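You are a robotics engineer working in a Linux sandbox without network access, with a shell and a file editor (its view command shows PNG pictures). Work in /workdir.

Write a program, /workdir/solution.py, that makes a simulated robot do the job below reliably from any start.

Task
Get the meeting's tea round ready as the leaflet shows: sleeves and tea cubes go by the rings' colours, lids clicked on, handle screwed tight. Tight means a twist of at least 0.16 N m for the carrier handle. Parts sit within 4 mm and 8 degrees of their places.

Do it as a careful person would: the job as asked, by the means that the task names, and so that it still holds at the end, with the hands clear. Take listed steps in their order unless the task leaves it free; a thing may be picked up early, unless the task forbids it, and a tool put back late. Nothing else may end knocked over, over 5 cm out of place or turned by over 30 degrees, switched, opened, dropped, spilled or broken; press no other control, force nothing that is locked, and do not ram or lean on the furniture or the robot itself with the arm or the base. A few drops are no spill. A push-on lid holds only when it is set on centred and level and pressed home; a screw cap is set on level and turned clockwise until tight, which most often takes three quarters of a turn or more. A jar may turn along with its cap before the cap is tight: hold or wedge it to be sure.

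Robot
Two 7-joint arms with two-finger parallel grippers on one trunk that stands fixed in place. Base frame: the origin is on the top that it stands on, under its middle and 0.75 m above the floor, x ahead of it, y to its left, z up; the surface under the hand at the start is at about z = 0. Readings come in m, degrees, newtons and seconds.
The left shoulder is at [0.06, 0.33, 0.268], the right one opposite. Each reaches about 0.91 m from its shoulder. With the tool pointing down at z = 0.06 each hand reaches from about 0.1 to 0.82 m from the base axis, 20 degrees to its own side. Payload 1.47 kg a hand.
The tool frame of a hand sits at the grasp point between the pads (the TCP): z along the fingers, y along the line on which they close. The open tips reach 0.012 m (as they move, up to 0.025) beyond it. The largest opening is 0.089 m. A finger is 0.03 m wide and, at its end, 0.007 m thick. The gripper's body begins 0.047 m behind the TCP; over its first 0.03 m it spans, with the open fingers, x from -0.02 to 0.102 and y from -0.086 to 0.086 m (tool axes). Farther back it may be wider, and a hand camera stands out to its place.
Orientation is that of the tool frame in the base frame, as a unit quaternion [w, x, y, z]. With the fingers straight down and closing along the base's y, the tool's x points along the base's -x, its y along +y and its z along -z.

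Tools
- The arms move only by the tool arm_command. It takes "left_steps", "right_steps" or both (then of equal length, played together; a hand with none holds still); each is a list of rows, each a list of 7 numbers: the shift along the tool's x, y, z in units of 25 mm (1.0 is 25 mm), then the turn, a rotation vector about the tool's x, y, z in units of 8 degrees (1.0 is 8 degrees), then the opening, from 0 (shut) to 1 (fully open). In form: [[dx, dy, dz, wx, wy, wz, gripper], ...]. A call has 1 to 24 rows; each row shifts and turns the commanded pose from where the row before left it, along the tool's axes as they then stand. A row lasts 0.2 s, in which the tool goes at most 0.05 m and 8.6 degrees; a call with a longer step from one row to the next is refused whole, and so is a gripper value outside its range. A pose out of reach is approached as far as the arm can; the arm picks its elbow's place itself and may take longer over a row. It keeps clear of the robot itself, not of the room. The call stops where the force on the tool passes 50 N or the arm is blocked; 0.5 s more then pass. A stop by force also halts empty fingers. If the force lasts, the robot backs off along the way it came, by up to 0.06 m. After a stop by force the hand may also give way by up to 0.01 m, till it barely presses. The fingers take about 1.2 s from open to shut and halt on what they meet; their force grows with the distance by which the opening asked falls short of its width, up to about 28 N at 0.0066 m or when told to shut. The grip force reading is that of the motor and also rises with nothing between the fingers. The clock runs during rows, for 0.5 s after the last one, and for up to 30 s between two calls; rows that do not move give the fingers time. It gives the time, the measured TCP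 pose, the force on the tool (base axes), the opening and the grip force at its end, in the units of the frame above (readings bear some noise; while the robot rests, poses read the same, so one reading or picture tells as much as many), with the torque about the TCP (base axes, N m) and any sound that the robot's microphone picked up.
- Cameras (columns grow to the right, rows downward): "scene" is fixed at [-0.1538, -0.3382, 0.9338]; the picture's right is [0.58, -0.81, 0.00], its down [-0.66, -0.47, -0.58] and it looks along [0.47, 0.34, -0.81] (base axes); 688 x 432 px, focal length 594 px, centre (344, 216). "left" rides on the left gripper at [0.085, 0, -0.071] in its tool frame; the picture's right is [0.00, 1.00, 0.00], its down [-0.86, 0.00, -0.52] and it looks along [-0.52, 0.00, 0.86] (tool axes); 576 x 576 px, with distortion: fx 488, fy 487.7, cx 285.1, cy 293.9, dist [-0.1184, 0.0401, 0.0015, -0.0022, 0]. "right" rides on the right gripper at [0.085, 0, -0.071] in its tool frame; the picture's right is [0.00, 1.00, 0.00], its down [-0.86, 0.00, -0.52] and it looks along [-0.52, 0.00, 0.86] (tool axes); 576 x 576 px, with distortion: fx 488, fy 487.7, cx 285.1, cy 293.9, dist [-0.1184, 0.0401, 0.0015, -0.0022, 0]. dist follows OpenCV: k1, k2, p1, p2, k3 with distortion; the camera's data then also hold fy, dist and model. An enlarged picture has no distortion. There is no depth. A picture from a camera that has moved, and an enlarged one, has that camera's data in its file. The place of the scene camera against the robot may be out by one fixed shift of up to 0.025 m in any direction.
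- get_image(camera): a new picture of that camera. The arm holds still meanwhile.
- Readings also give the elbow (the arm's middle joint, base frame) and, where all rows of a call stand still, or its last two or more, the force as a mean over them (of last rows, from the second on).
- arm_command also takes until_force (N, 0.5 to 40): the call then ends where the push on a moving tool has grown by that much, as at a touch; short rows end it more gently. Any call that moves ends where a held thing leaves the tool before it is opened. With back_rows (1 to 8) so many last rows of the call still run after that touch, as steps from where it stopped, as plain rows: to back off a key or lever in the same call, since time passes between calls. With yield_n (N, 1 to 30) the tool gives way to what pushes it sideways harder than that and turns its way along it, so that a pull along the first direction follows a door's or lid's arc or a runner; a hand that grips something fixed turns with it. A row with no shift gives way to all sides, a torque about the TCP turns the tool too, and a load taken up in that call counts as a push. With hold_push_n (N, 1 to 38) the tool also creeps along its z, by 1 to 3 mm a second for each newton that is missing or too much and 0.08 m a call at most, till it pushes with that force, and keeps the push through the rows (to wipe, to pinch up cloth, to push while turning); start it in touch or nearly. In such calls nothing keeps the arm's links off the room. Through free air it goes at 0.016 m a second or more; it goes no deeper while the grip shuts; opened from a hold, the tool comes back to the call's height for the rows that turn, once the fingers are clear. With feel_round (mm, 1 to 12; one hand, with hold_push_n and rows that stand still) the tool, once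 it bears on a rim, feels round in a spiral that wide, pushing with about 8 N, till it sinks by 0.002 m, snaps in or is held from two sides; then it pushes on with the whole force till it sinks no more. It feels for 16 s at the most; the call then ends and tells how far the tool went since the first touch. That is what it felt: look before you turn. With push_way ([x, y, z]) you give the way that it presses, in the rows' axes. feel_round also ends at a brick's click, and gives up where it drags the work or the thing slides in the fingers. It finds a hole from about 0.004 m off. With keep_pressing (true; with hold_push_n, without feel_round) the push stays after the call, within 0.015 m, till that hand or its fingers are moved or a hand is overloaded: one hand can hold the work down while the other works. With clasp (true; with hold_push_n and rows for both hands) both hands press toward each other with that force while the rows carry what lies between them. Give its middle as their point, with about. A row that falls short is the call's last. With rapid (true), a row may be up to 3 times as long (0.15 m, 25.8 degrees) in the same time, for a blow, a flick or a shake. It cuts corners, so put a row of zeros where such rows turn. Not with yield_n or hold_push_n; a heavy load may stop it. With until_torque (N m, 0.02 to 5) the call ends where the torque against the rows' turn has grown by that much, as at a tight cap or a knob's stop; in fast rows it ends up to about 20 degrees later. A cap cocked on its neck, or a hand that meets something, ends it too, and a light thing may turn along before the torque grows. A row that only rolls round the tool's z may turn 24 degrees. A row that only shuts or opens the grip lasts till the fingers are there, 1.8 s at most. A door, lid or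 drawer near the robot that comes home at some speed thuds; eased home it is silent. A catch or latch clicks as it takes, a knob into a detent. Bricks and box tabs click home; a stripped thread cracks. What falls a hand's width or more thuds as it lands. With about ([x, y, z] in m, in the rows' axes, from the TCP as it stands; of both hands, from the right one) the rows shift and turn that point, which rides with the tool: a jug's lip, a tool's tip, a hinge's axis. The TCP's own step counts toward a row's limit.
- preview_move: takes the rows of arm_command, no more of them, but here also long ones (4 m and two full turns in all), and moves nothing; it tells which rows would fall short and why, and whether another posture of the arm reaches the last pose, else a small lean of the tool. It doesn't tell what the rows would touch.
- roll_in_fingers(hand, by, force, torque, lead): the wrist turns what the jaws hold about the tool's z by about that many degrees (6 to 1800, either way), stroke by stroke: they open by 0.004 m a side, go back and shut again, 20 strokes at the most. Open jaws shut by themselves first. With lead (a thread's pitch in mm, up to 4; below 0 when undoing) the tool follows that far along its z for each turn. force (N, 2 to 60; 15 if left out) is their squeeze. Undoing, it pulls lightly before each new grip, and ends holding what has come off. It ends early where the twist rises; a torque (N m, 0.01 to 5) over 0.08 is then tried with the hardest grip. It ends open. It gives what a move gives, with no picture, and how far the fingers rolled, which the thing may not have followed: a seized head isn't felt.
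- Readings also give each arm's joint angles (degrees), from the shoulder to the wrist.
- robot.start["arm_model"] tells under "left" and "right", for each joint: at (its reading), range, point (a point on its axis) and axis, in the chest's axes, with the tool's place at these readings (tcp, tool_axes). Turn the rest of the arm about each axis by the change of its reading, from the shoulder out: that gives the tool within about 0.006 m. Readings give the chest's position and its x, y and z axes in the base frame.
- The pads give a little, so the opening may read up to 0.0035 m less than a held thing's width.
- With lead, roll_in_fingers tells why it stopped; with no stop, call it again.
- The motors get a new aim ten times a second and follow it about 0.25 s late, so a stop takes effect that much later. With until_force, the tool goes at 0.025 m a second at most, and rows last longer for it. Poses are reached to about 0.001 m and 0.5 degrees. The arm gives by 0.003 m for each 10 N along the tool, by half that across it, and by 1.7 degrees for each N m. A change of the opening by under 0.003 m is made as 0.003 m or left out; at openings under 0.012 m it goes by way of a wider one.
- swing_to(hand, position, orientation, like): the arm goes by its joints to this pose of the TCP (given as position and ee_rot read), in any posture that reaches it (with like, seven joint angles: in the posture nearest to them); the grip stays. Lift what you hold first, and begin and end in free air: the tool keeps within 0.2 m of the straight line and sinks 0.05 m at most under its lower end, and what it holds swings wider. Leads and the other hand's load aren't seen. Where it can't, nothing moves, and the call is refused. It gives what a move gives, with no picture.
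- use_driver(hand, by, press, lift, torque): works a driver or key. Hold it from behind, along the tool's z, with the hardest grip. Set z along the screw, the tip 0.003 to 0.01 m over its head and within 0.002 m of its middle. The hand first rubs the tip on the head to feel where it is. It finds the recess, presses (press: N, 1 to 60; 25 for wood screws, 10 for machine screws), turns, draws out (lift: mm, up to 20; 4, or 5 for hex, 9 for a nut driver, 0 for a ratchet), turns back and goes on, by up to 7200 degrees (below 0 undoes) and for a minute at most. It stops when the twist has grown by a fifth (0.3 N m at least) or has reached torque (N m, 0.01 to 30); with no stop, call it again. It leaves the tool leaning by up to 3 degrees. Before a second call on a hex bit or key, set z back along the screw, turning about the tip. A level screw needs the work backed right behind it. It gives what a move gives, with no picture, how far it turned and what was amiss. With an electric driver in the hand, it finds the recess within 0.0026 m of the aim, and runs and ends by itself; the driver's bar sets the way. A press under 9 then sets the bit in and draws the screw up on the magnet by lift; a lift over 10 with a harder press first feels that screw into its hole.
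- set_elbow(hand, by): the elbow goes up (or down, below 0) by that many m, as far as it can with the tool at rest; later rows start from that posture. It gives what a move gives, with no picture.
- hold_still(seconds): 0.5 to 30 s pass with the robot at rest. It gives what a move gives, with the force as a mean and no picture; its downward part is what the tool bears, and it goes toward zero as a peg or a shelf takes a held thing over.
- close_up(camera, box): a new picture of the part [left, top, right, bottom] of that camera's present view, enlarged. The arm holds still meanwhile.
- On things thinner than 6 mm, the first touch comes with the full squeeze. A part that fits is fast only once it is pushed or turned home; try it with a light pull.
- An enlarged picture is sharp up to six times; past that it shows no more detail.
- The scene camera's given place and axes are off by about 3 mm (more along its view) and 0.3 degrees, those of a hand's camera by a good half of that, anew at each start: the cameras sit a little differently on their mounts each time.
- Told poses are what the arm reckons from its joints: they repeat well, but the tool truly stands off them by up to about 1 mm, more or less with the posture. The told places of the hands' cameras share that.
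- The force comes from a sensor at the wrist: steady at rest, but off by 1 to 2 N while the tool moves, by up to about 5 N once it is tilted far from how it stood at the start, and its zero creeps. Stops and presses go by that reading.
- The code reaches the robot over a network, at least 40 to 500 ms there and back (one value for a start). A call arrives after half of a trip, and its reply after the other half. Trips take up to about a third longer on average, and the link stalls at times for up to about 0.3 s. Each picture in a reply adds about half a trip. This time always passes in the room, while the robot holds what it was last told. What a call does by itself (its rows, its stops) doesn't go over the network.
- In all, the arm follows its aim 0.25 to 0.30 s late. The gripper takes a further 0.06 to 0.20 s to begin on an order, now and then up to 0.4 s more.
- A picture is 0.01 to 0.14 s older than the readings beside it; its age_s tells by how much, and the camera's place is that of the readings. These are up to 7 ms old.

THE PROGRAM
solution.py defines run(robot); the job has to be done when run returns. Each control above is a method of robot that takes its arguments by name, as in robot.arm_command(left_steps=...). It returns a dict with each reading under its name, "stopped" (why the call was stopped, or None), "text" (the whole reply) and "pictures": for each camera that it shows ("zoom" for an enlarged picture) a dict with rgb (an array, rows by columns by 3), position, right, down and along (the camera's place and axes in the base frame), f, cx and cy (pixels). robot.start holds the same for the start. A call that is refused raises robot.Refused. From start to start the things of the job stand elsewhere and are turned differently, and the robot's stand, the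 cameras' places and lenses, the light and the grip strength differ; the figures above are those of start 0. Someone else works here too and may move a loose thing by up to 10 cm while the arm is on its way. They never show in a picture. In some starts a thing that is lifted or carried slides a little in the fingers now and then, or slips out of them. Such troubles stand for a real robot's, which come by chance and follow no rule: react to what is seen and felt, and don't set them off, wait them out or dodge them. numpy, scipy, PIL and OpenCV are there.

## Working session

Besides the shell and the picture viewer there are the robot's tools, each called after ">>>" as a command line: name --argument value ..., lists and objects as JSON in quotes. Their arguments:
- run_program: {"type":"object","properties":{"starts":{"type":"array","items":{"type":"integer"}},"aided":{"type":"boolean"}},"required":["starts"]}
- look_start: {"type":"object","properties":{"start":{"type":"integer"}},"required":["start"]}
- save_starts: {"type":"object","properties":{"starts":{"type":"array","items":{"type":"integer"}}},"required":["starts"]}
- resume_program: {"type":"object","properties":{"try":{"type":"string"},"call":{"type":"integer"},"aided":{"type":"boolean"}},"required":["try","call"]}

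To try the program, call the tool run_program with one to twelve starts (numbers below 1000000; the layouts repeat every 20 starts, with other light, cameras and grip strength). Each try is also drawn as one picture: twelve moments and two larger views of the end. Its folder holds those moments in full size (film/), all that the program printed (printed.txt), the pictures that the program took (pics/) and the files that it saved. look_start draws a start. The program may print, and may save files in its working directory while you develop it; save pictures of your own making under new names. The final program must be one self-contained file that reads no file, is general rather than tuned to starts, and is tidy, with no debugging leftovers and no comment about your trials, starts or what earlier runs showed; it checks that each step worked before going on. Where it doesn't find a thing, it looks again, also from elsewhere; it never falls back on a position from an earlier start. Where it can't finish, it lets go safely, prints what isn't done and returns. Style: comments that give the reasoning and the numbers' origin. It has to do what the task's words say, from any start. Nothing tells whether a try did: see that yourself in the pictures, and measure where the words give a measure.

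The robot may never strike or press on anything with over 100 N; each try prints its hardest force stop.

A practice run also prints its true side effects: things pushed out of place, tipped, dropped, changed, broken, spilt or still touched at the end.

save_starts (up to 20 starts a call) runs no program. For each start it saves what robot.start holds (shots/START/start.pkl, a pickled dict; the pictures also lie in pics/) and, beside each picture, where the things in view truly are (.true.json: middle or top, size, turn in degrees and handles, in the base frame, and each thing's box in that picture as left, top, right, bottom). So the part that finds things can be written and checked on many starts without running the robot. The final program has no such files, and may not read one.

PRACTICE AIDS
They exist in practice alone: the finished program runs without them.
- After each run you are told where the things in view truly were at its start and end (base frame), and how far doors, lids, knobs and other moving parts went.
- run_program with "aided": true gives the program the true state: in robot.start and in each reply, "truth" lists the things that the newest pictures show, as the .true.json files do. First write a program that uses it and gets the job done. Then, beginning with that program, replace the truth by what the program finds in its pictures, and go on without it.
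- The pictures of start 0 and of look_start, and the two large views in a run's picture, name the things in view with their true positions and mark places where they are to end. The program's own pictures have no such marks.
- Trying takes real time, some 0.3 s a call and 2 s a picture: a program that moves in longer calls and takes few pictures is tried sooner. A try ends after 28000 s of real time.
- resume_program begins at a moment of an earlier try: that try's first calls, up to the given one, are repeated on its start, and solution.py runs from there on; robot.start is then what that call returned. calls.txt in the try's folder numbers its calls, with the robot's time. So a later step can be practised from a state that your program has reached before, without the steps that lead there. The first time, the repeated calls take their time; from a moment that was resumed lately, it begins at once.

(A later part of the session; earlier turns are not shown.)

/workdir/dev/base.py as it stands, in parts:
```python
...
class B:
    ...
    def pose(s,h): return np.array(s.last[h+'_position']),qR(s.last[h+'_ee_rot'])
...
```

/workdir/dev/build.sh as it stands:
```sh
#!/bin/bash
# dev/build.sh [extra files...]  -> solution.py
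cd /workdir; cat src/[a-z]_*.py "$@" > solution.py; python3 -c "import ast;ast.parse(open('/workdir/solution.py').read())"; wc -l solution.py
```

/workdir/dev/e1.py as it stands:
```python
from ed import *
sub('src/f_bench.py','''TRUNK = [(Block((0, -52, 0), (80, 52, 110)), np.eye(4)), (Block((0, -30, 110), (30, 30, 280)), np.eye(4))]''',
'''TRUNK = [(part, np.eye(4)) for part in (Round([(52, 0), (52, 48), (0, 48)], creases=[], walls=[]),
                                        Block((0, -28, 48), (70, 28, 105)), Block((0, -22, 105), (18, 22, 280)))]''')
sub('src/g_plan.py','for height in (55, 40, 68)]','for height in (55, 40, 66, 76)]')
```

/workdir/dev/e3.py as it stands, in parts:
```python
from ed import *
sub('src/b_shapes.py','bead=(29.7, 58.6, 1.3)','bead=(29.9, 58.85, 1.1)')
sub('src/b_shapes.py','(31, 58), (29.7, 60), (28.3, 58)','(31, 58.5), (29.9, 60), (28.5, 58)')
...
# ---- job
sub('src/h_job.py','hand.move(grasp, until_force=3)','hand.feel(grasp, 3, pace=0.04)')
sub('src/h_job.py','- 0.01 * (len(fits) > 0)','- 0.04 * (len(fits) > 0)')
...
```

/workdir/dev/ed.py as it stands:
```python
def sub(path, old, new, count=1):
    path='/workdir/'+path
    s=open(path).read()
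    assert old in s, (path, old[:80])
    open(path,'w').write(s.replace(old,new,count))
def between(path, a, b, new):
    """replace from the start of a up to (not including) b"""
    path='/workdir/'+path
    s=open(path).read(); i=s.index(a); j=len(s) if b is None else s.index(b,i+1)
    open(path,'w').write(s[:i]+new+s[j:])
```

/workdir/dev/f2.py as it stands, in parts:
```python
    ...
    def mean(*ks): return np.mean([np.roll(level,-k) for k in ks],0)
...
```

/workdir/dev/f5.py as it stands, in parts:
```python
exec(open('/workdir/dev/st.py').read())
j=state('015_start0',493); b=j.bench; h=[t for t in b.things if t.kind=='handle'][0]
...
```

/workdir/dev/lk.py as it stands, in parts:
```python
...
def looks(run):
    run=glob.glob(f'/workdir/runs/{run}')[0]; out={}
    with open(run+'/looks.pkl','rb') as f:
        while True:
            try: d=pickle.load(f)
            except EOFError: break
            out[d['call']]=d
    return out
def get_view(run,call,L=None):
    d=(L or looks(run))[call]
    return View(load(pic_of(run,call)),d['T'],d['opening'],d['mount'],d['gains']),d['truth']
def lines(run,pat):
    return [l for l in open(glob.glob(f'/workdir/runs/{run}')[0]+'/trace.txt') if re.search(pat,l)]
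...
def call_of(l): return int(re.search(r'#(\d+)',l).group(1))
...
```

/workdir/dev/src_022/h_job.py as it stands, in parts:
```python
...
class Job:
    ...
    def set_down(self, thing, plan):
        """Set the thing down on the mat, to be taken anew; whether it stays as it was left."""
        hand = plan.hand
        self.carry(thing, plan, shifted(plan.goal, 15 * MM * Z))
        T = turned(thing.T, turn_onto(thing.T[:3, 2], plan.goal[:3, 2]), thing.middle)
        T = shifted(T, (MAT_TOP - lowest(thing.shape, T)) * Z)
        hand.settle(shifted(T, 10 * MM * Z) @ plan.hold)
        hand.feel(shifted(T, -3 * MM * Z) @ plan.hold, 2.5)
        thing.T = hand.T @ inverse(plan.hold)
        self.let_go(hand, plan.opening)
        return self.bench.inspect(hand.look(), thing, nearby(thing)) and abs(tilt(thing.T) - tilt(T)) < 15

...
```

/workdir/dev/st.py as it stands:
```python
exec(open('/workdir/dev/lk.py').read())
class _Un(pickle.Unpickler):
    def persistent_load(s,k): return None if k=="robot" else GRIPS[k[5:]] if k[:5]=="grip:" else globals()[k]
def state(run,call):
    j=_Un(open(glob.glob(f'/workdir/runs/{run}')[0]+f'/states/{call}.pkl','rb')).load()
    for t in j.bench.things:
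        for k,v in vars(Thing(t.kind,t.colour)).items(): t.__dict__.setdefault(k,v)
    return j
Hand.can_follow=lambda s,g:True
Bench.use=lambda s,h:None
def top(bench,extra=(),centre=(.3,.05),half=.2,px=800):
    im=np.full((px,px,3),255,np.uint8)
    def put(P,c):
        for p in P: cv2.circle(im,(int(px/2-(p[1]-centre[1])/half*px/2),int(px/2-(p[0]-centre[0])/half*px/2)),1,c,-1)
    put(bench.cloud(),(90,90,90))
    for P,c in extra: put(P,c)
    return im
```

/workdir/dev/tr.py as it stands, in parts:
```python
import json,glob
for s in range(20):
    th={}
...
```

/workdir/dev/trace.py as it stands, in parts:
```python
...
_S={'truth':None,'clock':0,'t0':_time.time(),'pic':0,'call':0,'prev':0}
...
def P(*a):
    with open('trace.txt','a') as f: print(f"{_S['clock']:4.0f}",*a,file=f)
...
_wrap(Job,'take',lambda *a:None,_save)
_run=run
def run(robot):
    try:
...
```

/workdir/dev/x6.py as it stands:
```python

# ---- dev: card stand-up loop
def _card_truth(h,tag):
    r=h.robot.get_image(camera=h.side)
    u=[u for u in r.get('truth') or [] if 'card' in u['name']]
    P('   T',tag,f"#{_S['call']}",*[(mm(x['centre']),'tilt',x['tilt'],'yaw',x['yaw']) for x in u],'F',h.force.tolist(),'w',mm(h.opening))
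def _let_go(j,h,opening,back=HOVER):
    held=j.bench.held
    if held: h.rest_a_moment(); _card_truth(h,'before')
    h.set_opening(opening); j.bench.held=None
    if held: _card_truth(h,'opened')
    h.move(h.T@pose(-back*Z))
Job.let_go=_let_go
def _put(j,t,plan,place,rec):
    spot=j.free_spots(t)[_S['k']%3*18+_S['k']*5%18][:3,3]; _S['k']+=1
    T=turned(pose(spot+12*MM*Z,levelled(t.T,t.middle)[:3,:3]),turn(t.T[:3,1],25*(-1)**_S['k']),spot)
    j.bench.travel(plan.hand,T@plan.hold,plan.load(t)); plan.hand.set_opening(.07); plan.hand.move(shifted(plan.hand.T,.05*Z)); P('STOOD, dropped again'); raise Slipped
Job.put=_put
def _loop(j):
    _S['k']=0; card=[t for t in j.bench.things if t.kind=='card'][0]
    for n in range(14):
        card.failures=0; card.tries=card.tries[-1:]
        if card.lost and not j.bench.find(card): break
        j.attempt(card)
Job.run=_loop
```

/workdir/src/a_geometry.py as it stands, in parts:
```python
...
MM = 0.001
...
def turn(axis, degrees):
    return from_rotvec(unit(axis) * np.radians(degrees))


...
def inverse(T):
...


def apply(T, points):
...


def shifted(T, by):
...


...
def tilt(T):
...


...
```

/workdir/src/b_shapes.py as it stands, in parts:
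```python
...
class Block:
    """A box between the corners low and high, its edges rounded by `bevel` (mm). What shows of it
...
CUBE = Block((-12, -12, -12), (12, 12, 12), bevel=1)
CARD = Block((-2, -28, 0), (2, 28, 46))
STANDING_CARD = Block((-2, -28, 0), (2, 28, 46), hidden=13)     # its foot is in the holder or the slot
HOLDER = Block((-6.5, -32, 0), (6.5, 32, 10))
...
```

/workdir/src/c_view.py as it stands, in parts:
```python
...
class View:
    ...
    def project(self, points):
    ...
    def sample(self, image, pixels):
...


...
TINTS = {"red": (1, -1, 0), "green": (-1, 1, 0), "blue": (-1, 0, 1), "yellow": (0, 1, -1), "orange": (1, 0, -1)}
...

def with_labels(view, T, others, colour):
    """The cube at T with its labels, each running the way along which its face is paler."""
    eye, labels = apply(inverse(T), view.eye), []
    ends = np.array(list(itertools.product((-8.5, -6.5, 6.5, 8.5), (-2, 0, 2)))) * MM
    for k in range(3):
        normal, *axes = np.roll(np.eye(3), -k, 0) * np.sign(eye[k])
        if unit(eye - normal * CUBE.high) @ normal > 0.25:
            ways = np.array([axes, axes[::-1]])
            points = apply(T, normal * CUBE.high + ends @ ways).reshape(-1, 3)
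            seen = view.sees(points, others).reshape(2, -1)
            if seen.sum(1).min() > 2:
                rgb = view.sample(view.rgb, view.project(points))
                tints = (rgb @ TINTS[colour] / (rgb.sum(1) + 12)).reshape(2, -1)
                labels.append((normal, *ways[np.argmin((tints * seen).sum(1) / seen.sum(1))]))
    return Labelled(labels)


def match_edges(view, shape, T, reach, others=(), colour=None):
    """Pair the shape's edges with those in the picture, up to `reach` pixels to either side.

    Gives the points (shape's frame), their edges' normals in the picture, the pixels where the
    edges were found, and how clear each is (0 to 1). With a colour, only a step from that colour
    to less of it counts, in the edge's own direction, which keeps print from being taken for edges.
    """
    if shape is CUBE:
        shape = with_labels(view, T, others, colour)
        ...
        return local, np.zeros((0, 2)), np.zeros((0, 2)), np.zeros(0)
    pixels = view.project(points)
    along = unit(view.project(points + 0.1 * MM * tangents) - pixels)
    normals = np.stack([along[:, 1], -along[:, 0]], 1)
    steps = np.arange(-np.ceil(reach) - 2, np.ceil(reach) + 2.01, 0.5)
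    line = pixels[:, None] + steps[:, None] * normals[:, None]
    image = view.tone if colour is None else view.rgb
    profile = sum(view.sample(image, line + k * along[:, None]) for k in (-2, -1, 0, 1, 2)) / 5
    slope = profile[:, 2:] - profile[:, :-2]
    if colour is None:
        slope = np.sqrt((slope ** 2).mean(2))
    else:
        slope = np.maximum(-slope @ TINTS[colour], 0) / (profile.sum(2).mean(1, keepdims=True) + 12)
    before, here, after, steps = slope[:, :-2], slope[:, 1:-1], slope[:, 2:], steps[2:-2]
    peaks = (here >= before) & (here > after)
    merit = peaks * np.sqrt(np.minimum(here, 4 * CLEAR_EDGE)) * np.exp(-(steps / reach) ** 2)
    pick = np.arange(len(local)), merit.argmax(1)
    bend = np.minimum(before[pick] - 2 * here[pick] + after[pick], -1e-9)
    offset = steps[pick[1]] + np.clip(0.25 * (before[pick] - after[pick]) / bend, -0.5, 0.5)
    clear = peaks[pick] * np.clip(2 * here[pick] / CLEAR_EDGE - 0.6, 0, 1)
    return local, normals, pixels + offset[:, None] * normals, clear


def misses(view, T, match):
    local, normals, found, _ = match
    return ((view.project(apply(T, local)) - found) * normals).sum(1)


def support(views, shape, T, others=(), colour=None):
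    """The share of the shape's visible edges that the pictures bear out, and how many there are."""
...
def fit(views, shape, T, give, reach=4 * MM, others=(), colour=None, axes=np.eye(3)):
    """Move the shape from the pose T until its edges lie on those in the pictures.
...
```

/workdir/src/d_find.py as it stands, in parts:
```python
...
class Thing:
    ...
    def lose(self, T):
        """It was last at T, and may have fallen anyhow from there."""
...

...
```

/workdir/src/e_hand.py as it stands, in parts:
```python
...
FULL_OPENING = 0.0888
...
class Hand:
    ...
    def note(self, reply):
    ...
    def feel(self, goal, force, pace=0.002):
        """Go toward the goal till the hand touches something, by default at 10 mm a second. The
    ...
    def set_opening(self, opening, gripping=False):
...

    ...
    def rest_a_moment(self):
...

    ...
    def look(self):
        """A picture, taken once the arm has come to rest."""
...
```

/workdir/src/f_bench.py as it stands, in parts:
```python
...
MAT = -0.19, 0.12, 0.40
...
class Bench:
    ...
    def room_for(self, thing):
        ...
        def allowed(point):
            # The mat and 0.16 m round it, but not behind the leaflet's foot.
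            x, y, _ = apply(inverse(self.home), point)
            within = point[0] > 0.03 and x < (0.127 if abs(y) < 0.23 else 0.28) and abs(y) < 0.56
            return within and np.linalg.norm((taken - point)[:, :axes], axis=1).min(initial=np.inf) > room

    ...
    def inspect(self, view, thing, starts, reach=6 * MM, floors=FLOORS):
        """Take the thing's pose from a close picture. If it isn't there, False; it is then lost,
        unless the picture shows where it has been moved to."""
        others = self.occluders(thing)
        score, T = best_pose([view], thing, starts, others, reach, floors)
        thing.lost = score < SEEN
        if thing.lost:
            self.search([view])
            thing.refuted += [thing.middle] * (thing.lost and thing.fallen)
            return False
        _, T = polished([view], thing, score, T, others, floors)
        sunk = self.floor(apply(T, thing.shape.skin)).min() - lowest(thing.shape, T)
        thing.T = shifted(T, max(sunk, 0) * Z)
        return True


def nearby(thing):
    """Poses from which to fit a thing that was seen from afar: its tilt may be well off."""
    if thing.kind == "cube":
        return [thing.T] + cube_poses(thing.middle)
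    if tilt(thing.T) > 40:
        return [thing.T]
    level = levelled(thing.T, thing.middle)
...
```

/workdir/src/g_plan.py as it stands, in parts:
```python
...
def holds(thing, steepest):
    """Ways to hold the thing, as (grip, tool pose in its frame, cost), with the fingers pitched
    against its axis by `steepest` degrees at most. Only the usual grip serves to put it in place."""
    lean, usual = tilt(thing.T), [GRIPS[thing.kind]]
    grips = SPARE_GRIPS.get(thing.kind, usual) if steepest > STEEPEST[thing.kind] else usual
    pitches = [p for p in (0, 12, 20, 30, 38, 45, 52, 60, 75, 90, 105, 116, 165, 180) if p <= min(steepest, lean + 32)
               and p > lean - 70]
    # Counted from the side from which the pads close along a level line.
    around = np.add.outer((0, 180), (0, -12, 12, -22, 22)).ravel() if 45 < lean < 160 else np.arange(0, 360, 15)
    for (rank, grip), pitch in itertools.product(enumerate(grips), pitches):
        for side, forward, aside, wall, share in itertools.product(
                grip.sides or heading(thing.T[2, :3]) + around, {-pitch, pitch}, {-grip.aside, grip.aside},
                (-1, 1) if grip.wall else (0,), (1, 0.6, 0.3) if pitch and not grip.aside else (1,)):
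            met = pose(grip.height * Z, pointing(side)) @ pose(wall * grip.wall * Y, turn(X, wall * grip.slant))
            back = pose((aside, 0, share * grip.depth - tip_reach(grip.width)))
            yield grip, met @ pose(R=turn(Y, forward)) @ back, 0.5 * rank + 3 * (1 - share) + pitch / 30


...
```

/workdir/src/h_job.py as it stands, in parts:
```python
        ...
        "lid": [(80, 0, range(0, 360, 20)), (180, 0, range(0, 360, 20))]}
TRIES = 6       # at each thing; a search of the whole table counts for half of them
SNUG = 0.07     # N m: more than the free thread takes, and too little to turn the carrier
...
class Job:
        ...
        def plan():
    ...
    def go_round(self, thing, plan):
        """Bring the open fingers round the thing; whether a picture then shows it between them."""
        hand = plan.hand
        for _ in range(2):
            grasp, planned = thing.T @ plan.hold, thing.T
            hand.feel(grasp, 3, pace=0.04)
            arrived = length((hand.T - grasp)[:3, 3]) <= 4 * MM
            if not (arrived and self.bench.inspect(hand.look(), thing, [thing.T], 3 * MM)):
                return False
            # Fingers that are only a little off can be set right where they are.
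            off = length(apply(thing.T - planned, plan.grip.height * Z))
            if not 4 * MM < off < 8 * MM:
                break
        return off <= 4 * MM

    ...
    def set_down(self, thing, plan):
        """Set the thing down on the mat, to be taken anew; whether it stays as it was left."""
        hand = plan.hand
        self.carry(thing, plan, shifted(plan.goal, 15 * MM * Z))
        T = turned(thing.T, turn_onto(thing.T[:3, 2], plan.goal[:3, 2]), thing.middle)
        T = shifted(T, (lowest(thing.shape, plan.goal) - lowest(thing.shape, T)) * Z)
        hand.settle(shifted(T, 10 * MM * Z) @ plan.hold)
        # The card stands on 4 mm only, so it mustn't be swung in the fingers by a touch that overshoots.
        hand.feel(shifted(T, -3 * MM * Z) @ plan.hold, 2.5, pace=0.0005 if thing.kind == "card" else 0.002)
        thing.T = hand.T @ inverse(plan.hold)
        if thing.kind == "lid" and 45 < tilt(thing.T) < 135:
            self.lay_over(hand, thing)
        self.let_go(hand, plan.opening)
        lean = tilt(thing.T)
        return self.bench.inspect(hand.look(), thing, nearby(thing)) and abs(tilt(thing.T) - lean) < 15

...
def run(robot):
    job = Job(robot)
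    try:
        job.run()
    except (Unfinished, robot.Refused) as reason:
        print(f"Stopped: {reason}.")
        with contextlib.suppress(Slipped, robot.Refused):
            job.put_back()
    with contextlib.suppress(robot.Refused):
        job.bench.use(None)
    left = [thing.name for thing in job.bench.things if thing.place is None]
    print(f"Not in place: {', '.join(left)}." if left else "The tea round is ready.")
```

View /workdir/dev/v.png

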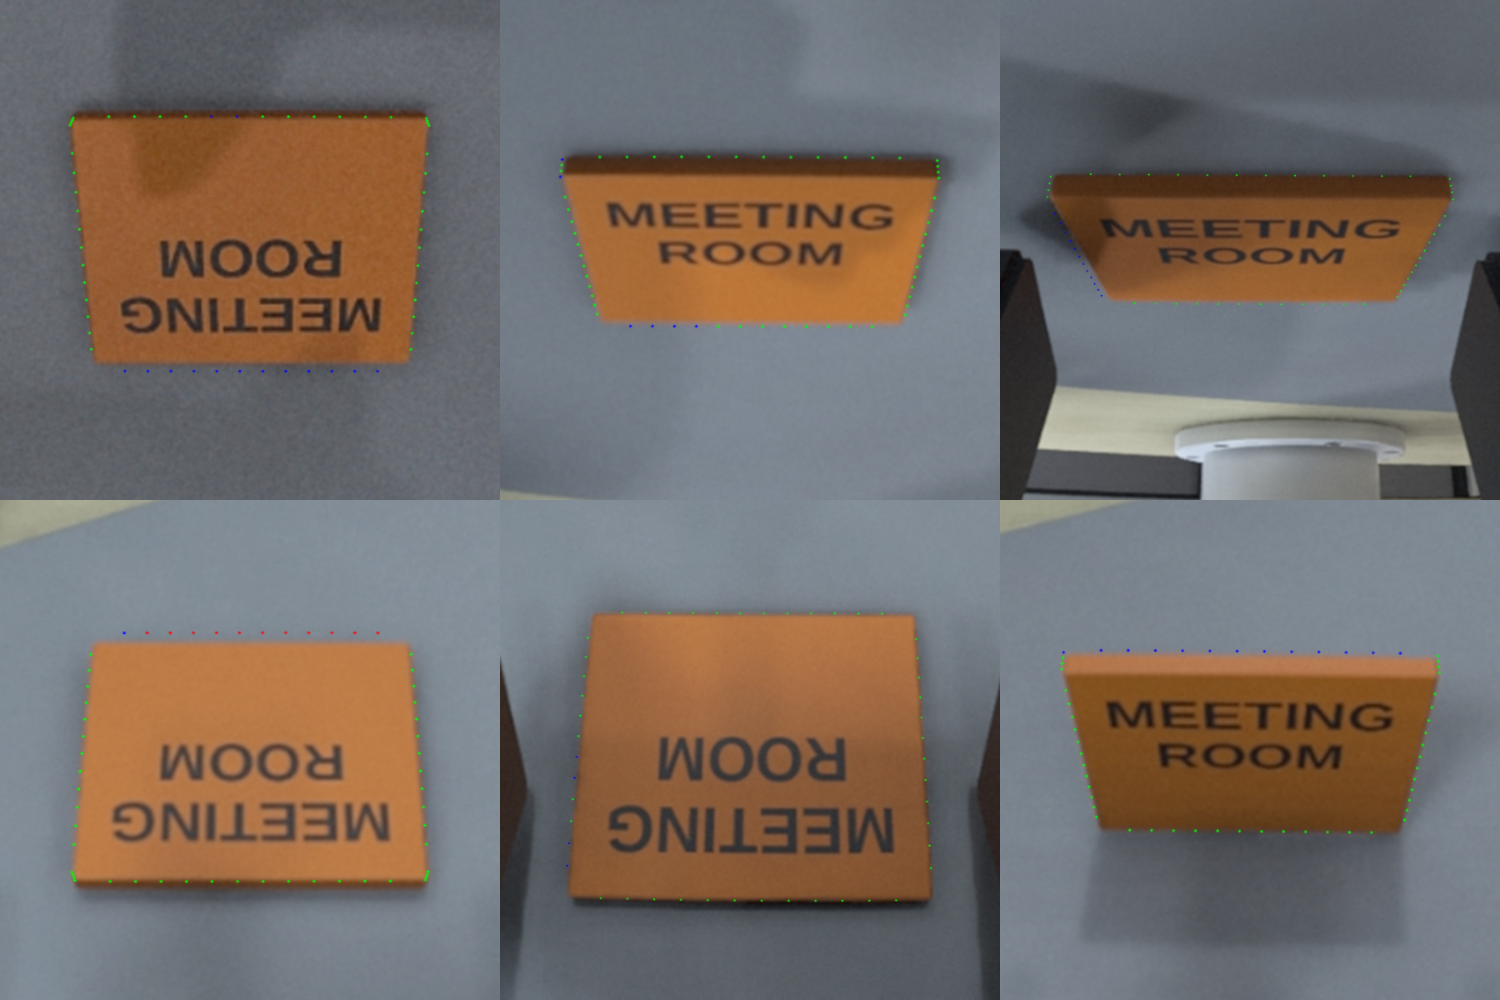

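```bash
cd /workdir && cp src/c_view.py /tmp/c_view_old.py && cat > /tmp/t3.py <<'EOF'
exec(open('/workdir/dev/st.py').read())
src=open('/workdir/src/c_view.py').read()
old=src[src.index('def match_edges'):src.index('def misses')]
new=old.replace('''    slope = profile[:, 2:] - profile[:, :-2]
    if colour is None:
        slope = np.sqrt((slope ** 2).mean(2))
    else:
        slope = np.maximum(-slope @ TINTS[colour], 0) / (profile.sum(2).mean(1, keepdims=True) + 12)
''','''    if colour is None:
        slope = np.sqrt(((profile[:, 2:] - profile[:, :-2]) ** 2).mean(2))
    else:
        tint = profile @ TINTS[colour] / (profile.sum(2) + 12)
        slope = np.maximum(tint[:, :-2] - tint[:, 2:], 0)
''')
assert new!=old
run='030_start128'; L=looks(run)
rows=[l for l in lines(run,r'(inspect|load)#\d+ card') if 'LOST' not in l]
j=state(run,633); t=[t for t in j.bench.things if t.kind=='card'][0]
for name,code,bev in (('old',old,0),('new',new,0),('new',new,.5)):
    exec(code); E=[]; CARD.bevel=bev*MM
    for l in rows:
        c=call_of(l); v,tr=get_view(run,c,L); u=[u for u in tr if 'card' in u['name']][0]
        best=None
        for a in (0,90,180,270):
            R=turn(Z,u['yaw']+a)@turn(Y,u['tilt']); T=pose(np.array(u['centre'])-R@CARD.middle,R)
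            s0=support([v],CARD,fit([v],CARD,T,(1,1,.05,.05,.05,20),3*MM,colour='orange'),colour='orange')[0]
            T=fit([v],CARD,T,(20,20,4,15,15,30),4*MM,colour='orange'); s=support([v],CARD,T,colour='orange')[0]
            if best is None or s+s0>best[0]+best[2]: best=s,T,s0
        if best[0]>.8: E.append([*(apply(best[1],CARD.middle)-u['centre'])*1000,tilt(best[1])-u['tilt'],best[0],best[2]])
    E=np.array(E); print(name,bev,len(E),'mean',E.mean(0).round(2),'rms',np.sqrt((E**2).mean(0)).round(2)[:4])
EOF
python3 /tmp/t3.py
```

```text
old 0 40 mean [ 0.63 -0.48 -1.36  1.89  0.98  0.79] rms [1.31 0.61 1.41 2.56]
new 0 39 mean [ 0.13 -0.39 -0.86  0.82  0.98  0.82] rms [0.89 0.56 0.98 1.42]
new 0.5 39 mean [ 0.05 -0.33 -0.37  0.29  0.99  0.96] rms [0.7  0.5  0.56 1.29]
```

```bash
cd /workdir && python3 - <<'EOF'
exec(open('dev/ed.py').read())
sub('src/c_view.py','''    slope = profile[:, 2:] - profile[:, :-2]
    if colour is None:
        slope = np.sqrt((slope ** 2).mean(2))
    else:
        slope = np.maximum(-slope @ TINTS[colour], 0) / (profile.sum(2).mean(1, keepdims=True) + 12)
''','''    if colour is None:
        slope = np.sqrt(((profile[:, 2:] - profile[:, :-2]) ** 2).mean(2))
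    else:
        tints = tint(profile, colour)
        slope = np.maximum(tints[:, :-2] - tints[:, 2:], 0)
''')
sub('src/c_view.py','''def with_labels(''','''def tint(rgb, colour):
    """How strongly pixels lean toward a colour, whether they are lit or in the shade."""
    return rgb @ TINTS[colour] / (rgb.sum(-1) + 12)


def with_labels(''')
sub('src/c_view.py','''                rgb = view.sample(view.rgb, view.project(points))
                tints = (rgb @ TINTS[colour] / (rgb.sum(1) + 12)).reshape(2, -1)
''','''                tints = tint(view.sample(view.rgb, view.project(points)), colour).reshape(2, -1)
''')
sub('src/b_shapes.py','''CARD = Block((-2, -28, 0), (2, 28, 46))
STANDING_CARD = Block((-2, -28, 0), (2, 28, 46), hidden=13)     # its foot is in the holder or the slot''','''CARD = Block((-2, -28, 0), (2, 28, 46), bevel=0.5)
STANDING_CARD = Block((-2, -28, 0), (2, 28, 46), bevel=0.5, hidden=13)      # its foot is in the holder or the slot''')
sub('src/f_bench.py','''            thing.refuted += [thing.middle] * (thing.lost and thing.fallen)
''','')
sub('src/f_bench.py','''        thing.T = shifted(T, max(sunk, 0) * Z)
        return True
''','''        thing.T = shifted(T, max(sunk, 0) * Z)
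        return True

    def confirm(self, view, thing):
        """The same for a thing whose pose is known only roughly. Where a fallen one isn't borne out
        by this clear view, it was made out wrongly, and is not sought there again."""
        seen = self.inspect(view, thing, nearby(thing))
        thing.refuted += [thing.middle] * (thing.lost and thing.fallen)
        return seen
''')
s=open('src/h_job.py').read()
import re
s,n=re.subn(r'inspect\((hand\.look\(\)|view), thing, nearby\(thing\)\)',r'confirm(\1, thing)',s); print(n)
open('src/h_job.py','w').write(s)
sub('src/h_job.py','''            if not (arrived and self.bench.inspect(hand.look(), thing, [thing.T], 3 * MM)):
                return False
''','''            if not arrived or (thing.kind == "card" and thing.fallen):      # it shows too flatly from here
                return arrived
            if not self.bench.inspect(hand.look(), thing, [thing.T], 3 * MM):
                return False
''')
sub('src/h_job.py','TRIES = 6       #','TRIES = 10      #')
sub('src/g_plan.py','''    pitches = [p for p in (0, 12, 20, 30, 38, 45, 52, 60, 75, 90, 105, 116, 165, 180) if p <= min(steepest, lean + 32)
               and p > lean - 70]
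''','''    # The pads' corners are rounded, and miss a card's 4 mm edge if the fingers lean by much over 30 degrees.
    pitches = [p for p in (0, 12, 20, 30, 38, 45, 52, 60, 75, 90, 105, 116, 165, 180)
               if lean - (35 if thing.kind == "card" else 70) < p <= min(steepest, lean + 32)]
''')
sub('dev/x6.py','''    if held: h.rest_a_moment(); _card_truth(h,'before')
''','''    if held and tilt(held.T)<10:
        for n in range(5):
            _S['m']=(_S.get('m',-1)+1)%3; m=_S['m']
            if n: h.set_opening(.050); h.rest_a_moment()
            if m==0: h.set_opening(.070)
            if m==1:
                for w in (53,56,59,62): h.set_opening(w*MM); h.rest_a_moment()
            if m==2:
                rows=h.rows(14*[h.T])
                for k,r in enumerate(rows): r[6]=(51+k)*MM/FULL_OPENING
                h.note(h.robot.arm_command(**{h.side+'_steps':rows})); h.asked=64*MM; h.gripping=False
            r=h.robot.get_image(camera=h.side); u=[u['tilt'] for u in r.get('truth') or [] if 'card' in u['name']]
            P('   T method',m,'n',n,'tilt',u)
            if not u or u[0]>10: break
''')
sub('dev/x6.py',"    if held: _card_truth(h,'opened')\n","")
sub('dev/x6.py','range(14)','range(20)')
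sub('dev/x6.py',"_S['k']=0; card=[t for t in j.bench.things if t.kind=='card'][0]","_S['k']=0; card=[t for t in j.bench.things if t.kind=='card'][0]; card.lose(pose([.25,.08,.01]))")
EOF
dev/build.sh dev/trace.py dev/x6.py
```

```text
4
2264 solution.py
```

>>> resume_program --try "029_start128" --call 607 --aided true

```text
start 128: the program crashed; ended at 928 s after 14 calls; force stops 0; side effects: none; picture: runs/031_start128/film.png
truly, at the start (base frame, m): green cup sleeve middle [0.357, 0.21, 0.022], turned -90.0 degrees; small tea cup middle [0.452, 0.305, 0.038], turned -90.0 degrees; green tea cube middle [0.233, -0.281, 0.02], turned -72.0 degrees; red cup sleeve middle [0.452, -0.11, 0.022], turned -90.0 degrees; small tea cup middle [0.483, -0.218, 0.038], turned 66.0 degrees; red tea cube middle [0.223, 0.16, 0.02], turned 166.0 degrees; yellow cup sleeve middle [0.357, -0.11, 0.022], turned -90.0 degrees; small tea cup middle [0.24, 0.384, 0.038], turned 12.0 degrees; yellow tea cube middle [0.194, 0.284, 0.02], turned 52.0 degrees; blue cup sleeve middle [0.452, 0.21, 0.022], turned -90.0 degrees; small tea cup middle [0.317, -0.206, 0.038], turned 99.0 degrees; blue tea cube middle [0.221, -0.168, 0.02], turned -133.0 degrees; room card middle [0.222, 0.1, 0.031], turned -90.0 degrees; cup lid middle [0.485, 0.434, 0.015], turned 62.0 degrees; cup lid middle [0.509, -0.307, 0.015], turned -2.0 degrees; cup lid middle [0.359, 0.299, 0.017], turned 97.0 degrees
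truly, at the end (base frame, m): red cup sleeve middle [0.43, 0.003, 0.044], turned -93.0 degrees; yellow cup sleeve middle [0.335, 0.098, 0.044], turned -76.0 degrees; small tea cup middle [0.335, 0.097, 0.044], turned -48.0 degrees; blue cup sleeve middle [0.335, 0.003, 0.044], turned -120.0 degrees; small tea cup middle [0.335, 0.003, 0.044], turned 133.0 degrees; room card middle [0.252, 0.084, 0.01], turned -90.0 degrees; cup lid middle [0.335, 0.097, 0.079], turned -93.0 degrees; cup lid middle [0.335, 0.003, 0.078], turned -88.0 degrees; carrier handle middle [0.254, -0.093, 0.023], turned -87.0 degrees; grey work board middle [0.347, 0.05, 0.01], turned -90.0 degrees; cup carrier middle [0.377, 0.05, 0.029], turned -90.0 degrees; tea round leaflet middle [0.607, 0.05, 0.133], turned -90.0 degrees; tea towel middle [0.446, 0.765, 0.003], its own corners [[0.32, 0.865, 0.001], [0.319, 0.859, 0.003], [0.327, 0.86, 0.004], [0.33, 0.863, 0.007]], 26% lying open
Traceback (most recent call last):
  File "solution.py", line 2222, in run
    _run(_S['robot'])
    ~~~~^^^^^^^^^^^^^
  File "solution.py", line 2108, in run
    job.run()
    ~~~~~~~^^
  File "solution.py", line 2263, in _loop
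    j.attempt(card)
    ~~~~~~~~~^^^^^^
  File "solution.py", line 1697, in attempt
    return self.bring(thing, self.place_for(thing))
           ~~~~~~~~~~^^^^^^^^^^^^^^^^^^^^^^^^^^^^^^
  File "solution.py", line 1756, in bring
    chosen = self.take(thing, plan)
  File "solution.py", line 2159, in g
    t=_time.process_time(); r=f(*a,**k); _S['cpu']=_time.process_time()-t; after(r,*a,**k); return r
                              ~^^^^^^^^
  File "solution.py", line 2159, in g
    t=_time.process_time(); r=f(*a,**k); _S['cpu']=_time.process_time()-t; after(r,*a,**k); return r
                              ~^^^^^^^^
  File "solution.py", line 1828, in take
    if not bench.confirm(view, thing):
           ~~~~~~~~~~~~~^^^^^^^^^^^^^
  File "solution.py", line 1418, in confirm
    thing.refuted += [thing.middle] * (thing.lost and thing.fallen)
                     ~~~~~~~~~~~~~~~^~~~~~~~~~~~~~~~~~~~~~~~~~~~~~~
TypeError: can't multiply sequence by non-int of type 'numpy.bool'
```

```bash
cd /workdir && grep -nE "\] \* |views \* " src/*.py | grep -v "MM$" | cut -c1-170
```

```text
src/b_shapes.py:58:                    r = np.hypot(*(start[:, :2] + t[:, None] * way[:, :2]).T)
src/b_shapes.py:64:                b = (start[:, :2] * way[:, :2]).sum(1) - r * slope * way[:, 2]
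src/b_shapes.py:118:            middle = normal * CUBE.high + side * self.HALF[k] * axes[k]
src/c_view.py:123:    line = pixels[:, None] + steps[:, None] * normals[:, None]
src/c_view.py:137:    clear = peaks[pick] * np.clip(2 * here[pick] / CLEAR_EDGE - 0.6, 0, 1)
src/c_view.py:138:    return local, normals, pixels + offset[:, None] * normals, clear
src/c_view.py:153:            borne += (match[3] * (np.abs(misses(view, T, match)) < slack)).sum()
src/c_view.py:190:            step = -np.linalg.solve(J.T @ (robust[:, None] * J) + stiffness, J.T @ (robust * e) + stiffness @ moved)
src/c_view.py:214:        return (pose(x[:3] * MM, from_rotvec(np.radians(x[3:6]))),
src/c_view.py:215:                pose(carrier[:3, 3] + x[6:9] * MM, from_rotvec(np.radians(x[9:])) @ carrier[:3, :3]))
src/c_view.py:224:        return np.hstack([m[3] * misses(view, T, m) / 2 for view, m in zip(views, matches)] + [x / leeway])
src/d_find.py:27:    return [pose(spot + SEATS[kind][0] * MM * Z, turn(Z, 180 * (kind == "lid"))) for spot in spots]
src/d_find.py:112:            i, j = np.floor((view.eye[:2] + reach[:, None] * rays[:, :2] - side * out[:, :2] - corner) / cell).T
src/d_find.py:116:    best = np.max(layers, 0) / (view.focal[0] * 2 * np.pi * radius)
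src/d_find.py:134:            if smallest < moments["m00"] * (view.pixel_size(middle) / MM) ** 2 < largest:
src/d_find.py:156:        seen = colours_at(view, apply(T, CARRIER.SLOT + np.linspace(-0.02, 0.02, 9)[:, None] * Y))
src/d_find.py:270:        knob = colours_at(view, apply(T, np.linspace(104, 118, 8)[:, None] * MM * Z), others)
src/d_find.py:368:            found += [(score, T)] * int(score > 0.8 and apply(T - seat, thing.shape.middle)[2] > -3 * MM)
src/d_find.py:382:    for view in views * thing.fallen:
src/d_find.py:401:            sure += [middle] * int(score > 0.8)
src/e_hand.py:27:        self.base = self.points[0] * (1, 1, 0)
src/f_bench.py:108:        up, down = ([shifted(T, (needed - T[2, 3]) * Z)] * int(needed > T[2, 3] + 2 * MM) for T in (start, goal))
src/f_bench.py:148:            if hand.swing(pose(self.carrier[:3, 3] * (1, 1, 0) + 0.03 * R[:, 0] + 0.21 * Z, R)):
src/f_bench.py:259:        thing.refuted += [thing.middle] * (thing.lost and thing.fallen)
```

```bash
cd /workdir && python3 - <<'EOF'
exec(open('dev/ed.py').read())
sub('src/f_bench.py','''        thing.refuted += [thing.middle] * (thing.lost and thing.fallen)
''','''        if thing.lost and thing.fallen:
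            thing.refuted.append(thing.middle)
''')
sub('src/d_find.py','''            found += [(score, T)] * int(score > 0.8 and apply(T - seat, thing.shape.middle)[2] > -3 * MM)
''','''            if score > 0.8 and apply(T - seat, thing.shape.middle)[2] > -3 * MM:
                found.append((score, T))
''')
sub('src/d_find.py','''            sure += [middle] * int(score > 0.8)
''','''            if score > 0.8:
                sure.append(middle)
''')
sub('src/d_find.py','''    for view in views * thing.fallen:
''','''    for view in views if thing.fallen else []:
''')
sub('src/f_bench.py','''        up, down = ([shifted(T, (needed - T[2, 3]) * Z)] * int(needed > T[2, 3] + 2 * MM) for T in (start, goal))
        return up + down + [goal]
''','''        return [shifted(T, (needed - T[2, 3]) * Z) for T in (start, goal) if needed > T[2, 3] + 2 * MM] + [goal]
''')
EOF
grep -nE "\.lost *[-+*]|[-+*] *[a-z]+\.(lost|fallen|missed)|-\(" src/*.py | cut -c1-150; dev/build.sh dev/trace.py dev/x6.py
```

```text
src/c_view.py:133:    merit = peaks * np.sqrt(np.minimum(here, 4 * CLEAR_EDGE)) * np.exp(-(steps / reach) ** 2)
src/h_job.py:49:        urgency = thing.failures - 2 * thing.fallen + TRIES * (thing.failures >= TRIES)
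2266 solution.py
```

>>> resume_program --try "029_start128" --call 607 --aided true

```text
start 128: the program ran to its end; ended at 2244 s after 896 calls; force stops 0; side effects: none; picture: runs/032_start128/film.png
truly, at the start (base frame, m): green cup sleeve middle [0.357, 0.21, 0.022], turned -90.0 degrees; small tea cup middle [0.452, 0.305, 0.038], turned -90.0 degrees; green tea cube middle [0.233, -0.281, 0.02], turned -72.0 degrees; red cup sleeve middle [0.452, -0.11, 0.022], turned -90.0 degrees; small tea cup middle [0.483, -0.218, 0.038], turned 66.0 degrees; red tea cube middle [0.223, 0.16, 0.02], turned 166.0 degrees; yellow cup sleeve middle [0.357, -0.11, 0.022], turned -90.0 degrees; small tea cup middle [0.24, 0.384, 0.038], turned 12.0 degrees; yellow tea cube middle [0.194, 0.284, 0.02], turned 52.0 degrees; blue cup sleeve middle [0.452, 0.21, 0.022], turned -90.0 degrees; small tea cup middle [0.317, -0.206, 0.038], turned 99.0 degrees; blue tea cube middle [0.221, -0.168, 0.02], turned -133.0 degrees; room card middle [0.222, 0.1, 0.031], turned -90.0 degrees; cup lid middle [0.485, 0.434, 0.015], turned 62.0 degrees; cup lid middle [0.509, -0.307, 0.015], turned -2.0 degrees; cup lid middle [0.359, 0.299, 0.017], turned 97.0 degrees
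truly, at the end (base frame, m): green cup sleeve middle [0.432, 0.095, 0.044], turned -53.0 degrees; red cup sleeve middle [0.431, 0.001, 0.044], turned -88.0 degrees; yellow cup sleeve middle [0.336, 0.096, 0.044], turned -76.0 degrees; blue cup sleeve middle [0.336, 0.001, 0.044], turned -120.0 degrees; small tea cup middle [0.336, 0.001, 0.044], turned 133.0 degrees; room card middle [0.355, -0.187, 0.01], turned 147.0 degrees; cup lid middle [0.432, 0.096, 0.078], turned -92.0 degrees; cup lid middle [0.431, 0.0, 0.078], turned -90.0 degrees; cup lid middle [0.337, 0.096, 0.079], turned -93.0 degrees; cup lid middle [0.336, 0.001, 0.078], turned -88.0 degrees; carrier handle middle [0.255, -0.094, 0.023], turned -87.0 degrees; wireless charging pad middle [0.36, -0.575, 0.005], turned -90.0 degrees; mobile phone middle [0.35, -0.715, 0.004], turned -6.0 degrees; charging pad cord middle [0.5, -0.657, 0.002]; tea towel middle [0.446, 0.765, 0.003], its own corners [[0.32, 0.865, 0.001], [0.319, 0.859, 0.003], [0.327, 0.86, 0.004], [0.33, 0.863, 0.007]], 26% lying open
Not in place: card, handle.
```

```bash
cd /workdir; grep -E "method|FAILED|LOST|left the|blocked|plan card (l|r)|plan drag|Error|END" runs/032_start128/trace.txt | sed 's/inspect/i/; s/plan card //; s/cpu[0-9.]*//; s/ card / /; s/roll[-0-9/]* open.*//; s/  */ /g' | cut -c1-90 | paste -sd'|' | cut -c1-5000
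```

```text
 921 right lean4/0 | 929 right lean7/0 | 939 i#629 0.00 @[256,86,10] t90 err[3.7,-0.7,0.0] tt90 yaw-79 LOST| 939 take FAILED card| 939 plan drag right lean0/drag [-23.3, -86.9, 0.0]| 970 take FAILED card| 985 left lean0/0 |1027 right lean30/60 |1042 #685 | the held thing left the tool [397.0, -163.7, 71.3] w 49.0 F [0.7, 1.5, 1.1] M |1051 right lean0/0 |1083 right lean29/60 |1111 T method 0 n 0 tilt [1]|1123 T method 1 n 1 tilt [0]|1130 T method 2 n 2 tilt [0]|1135 T method 0 n 3 tilt [0]|1147 T method 1 n 4 tilt [0]|1150 right lean2/0 |1157 right lean0/0 |1180 right lean30/60 |1222 T method 2 n 0 tilt [0]|1226 T method 0 n 1 tilt [0]|1238 T method 1 n 2 tilt [90]|1242 right lean31/60 |1273 T method 2 n 0 tilt [0]|1278 T method 0 n 1 tilt [0]|1290 T method 1 n 2 tilt [0]|1298 T method 2 n 3 tilt [0]|1302 T method 0 n 4 tilt [0]|1306 right lean2/0 |1334 right lean30/60 |1373 T method 1 n 0 tilt [0]|1381 T method 2 n 1 tilt [0]|1385 T method 0 n 2 tilt [0]|1397 T method 1 n 3 tilt [0]|1405 T method 2 n 4 tilt [0]|1408 right lean2/0 |1422 #958 | the held thing left the tool [383.9, -272.9, 78.4] w 0.0 F [0.6, 0.2, 0.0] M -|1433 right lean30/60 |1468 T method 0 n 0 tilt [90]|1471 right lean2/0 |1476 right lean2/0 |1502 right lean30/60 |1535 T method 1 n 0 tilt [90]|1538 right lean2/0 |1543 right lean2/0 |1569 right lean30/60 |1603 T method 2 n 0 tilt [90]|1606 right lean30/60 |1639 T method 0 n 0 tilt [90]|1642 right lean30/60 |1677 T method 1 n 0 tilt [90]|1688 left lean30/60 |1720 #1161 until_force=2.5 | the arm was blocked (hand on something outside) [406.6, -260.|1725 #1162 until_force=2.5 | the arm was blocked (hand on something outside) [408.8, -262.|1735 #1164 until_force=2.5 | the arm was blocked (hand on something outside) [407.8, -262.|1746 #1166 until_force=2.5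 | the arm was blocked (hand on something outside) [408.8, -263.|1756 #1168 until_force=2.5 | the arm was blocked (hand on something outside) [408.9, -263.|1760 T method 2 n 0 tilt [90]|1770 right lean15/0 |1774 right lean0/0 |1804 right lean30/60 |1831 T method 0 n 0 tilt [2]|1844 T method 1 n 1 tilt [0]|1851 T method 2 n 2 tilt [0]|1856 T method 0 n 3 tilt [0]|1868 T method 1 n 4 tilt [0]|1872 right lean2/0 |1901 right lean30/60 |1937 T method 2 n 0 tilt [90]|1940 right lean30/60 |1970 T method 0 n 0 tilt [90]|1974 right lean30/60 |2008 T method 1 n 0 tilt [90]|2011 right lean30/60 |2040 T method 2 n 0 tilt [0]|2045 T method 0 n 1 tilt [0]|2057 T method 1 n 2 tilt [0]|2064 T method 2 n 3 tilt [0]|2068 T method 0 n 4 tilt [0]|2072 right lean2/0 |2100 right lean30/60 |2143 T method 1 n 0 tilt [0]|2150 T method 2 n 1 tilt [0]|2155 T method 0 n 2 tilt [0]|2167 T method 1 n 3 tilt [0]|2175 T method 2 n 4 tilt [0]|2186 left lean2/0 |2197 right lean0/0 |2223 right lean30/60 |2239 #1501 | the held thing left the tool [369.3, -177.0, 64.4] w 49.0 F [0.4, 0.3, 0.2] M|2244 END real2714 mem129
```

```bash
cd /workdir && python3 - <<'EOF'
exec(open('dev/ed.py').read())
sub('src/h_job.py','''        # The card stands on 4 mm only, so it mustn't be swung in the fingers by a touch that overshoots.
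        hand.feel(shifted(T, -3 * MM * Z) @ plan.hold, 2.5, pace=0.0005 if thing.kind == "card" else 0.002)
''','''        hand.feel(shifted(T, -3 * MM * Z) @ plan.hold, 2.5)
''')
sub('src/f_bench.py','''            # The mat and 0.16 m round it, but not behind the leaflet's foot.
            x, y, _ = apply(inverse(self.home), point)
            within = point[0] > 0.03 and x < (0.127 if abs(y) < 0.23 else 0.28) and abs(y) < 0.56
''','''            # The mat and 0.16 m round it (0.3 m for what may have rolled), but not behind the leaflet's foot.
            x, y, _ = apply(inverse(self.home), point)
            within = (point[0] > 0.03 and x < (0.127 if abs(y) < 0.23 else 0.28)
                      and abs(y) < MAT[2] + (0.3 if thing.fallen else 0.16))
''')
sub('src/h_job.py','''    except (Unfinished, robot.Refused) as reason:
        print(f"Stopped: {reason}.")
''','''    except Exception as reason:     # whatever stops the job, nothing is to be left in the hands
        print(f"Stopped: {reason} ({type(reason).__name__}).")
''')
sub('dev/trace.py','''_run=run
''','''_jr=Job.run
def _jr2(j):
    try: _jr(j)
    except Exception:
        import traceback; P(traceback.format_exc()); raise
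Job.run=_jr2
_run=run
''')
EOF
dev/build.sh dev/trace.py; rm -rf dev/src_033; cp -r src dev/src_033; rm -rf runs/03[01]_start128/pics
```

```text
2235 solution.py
```

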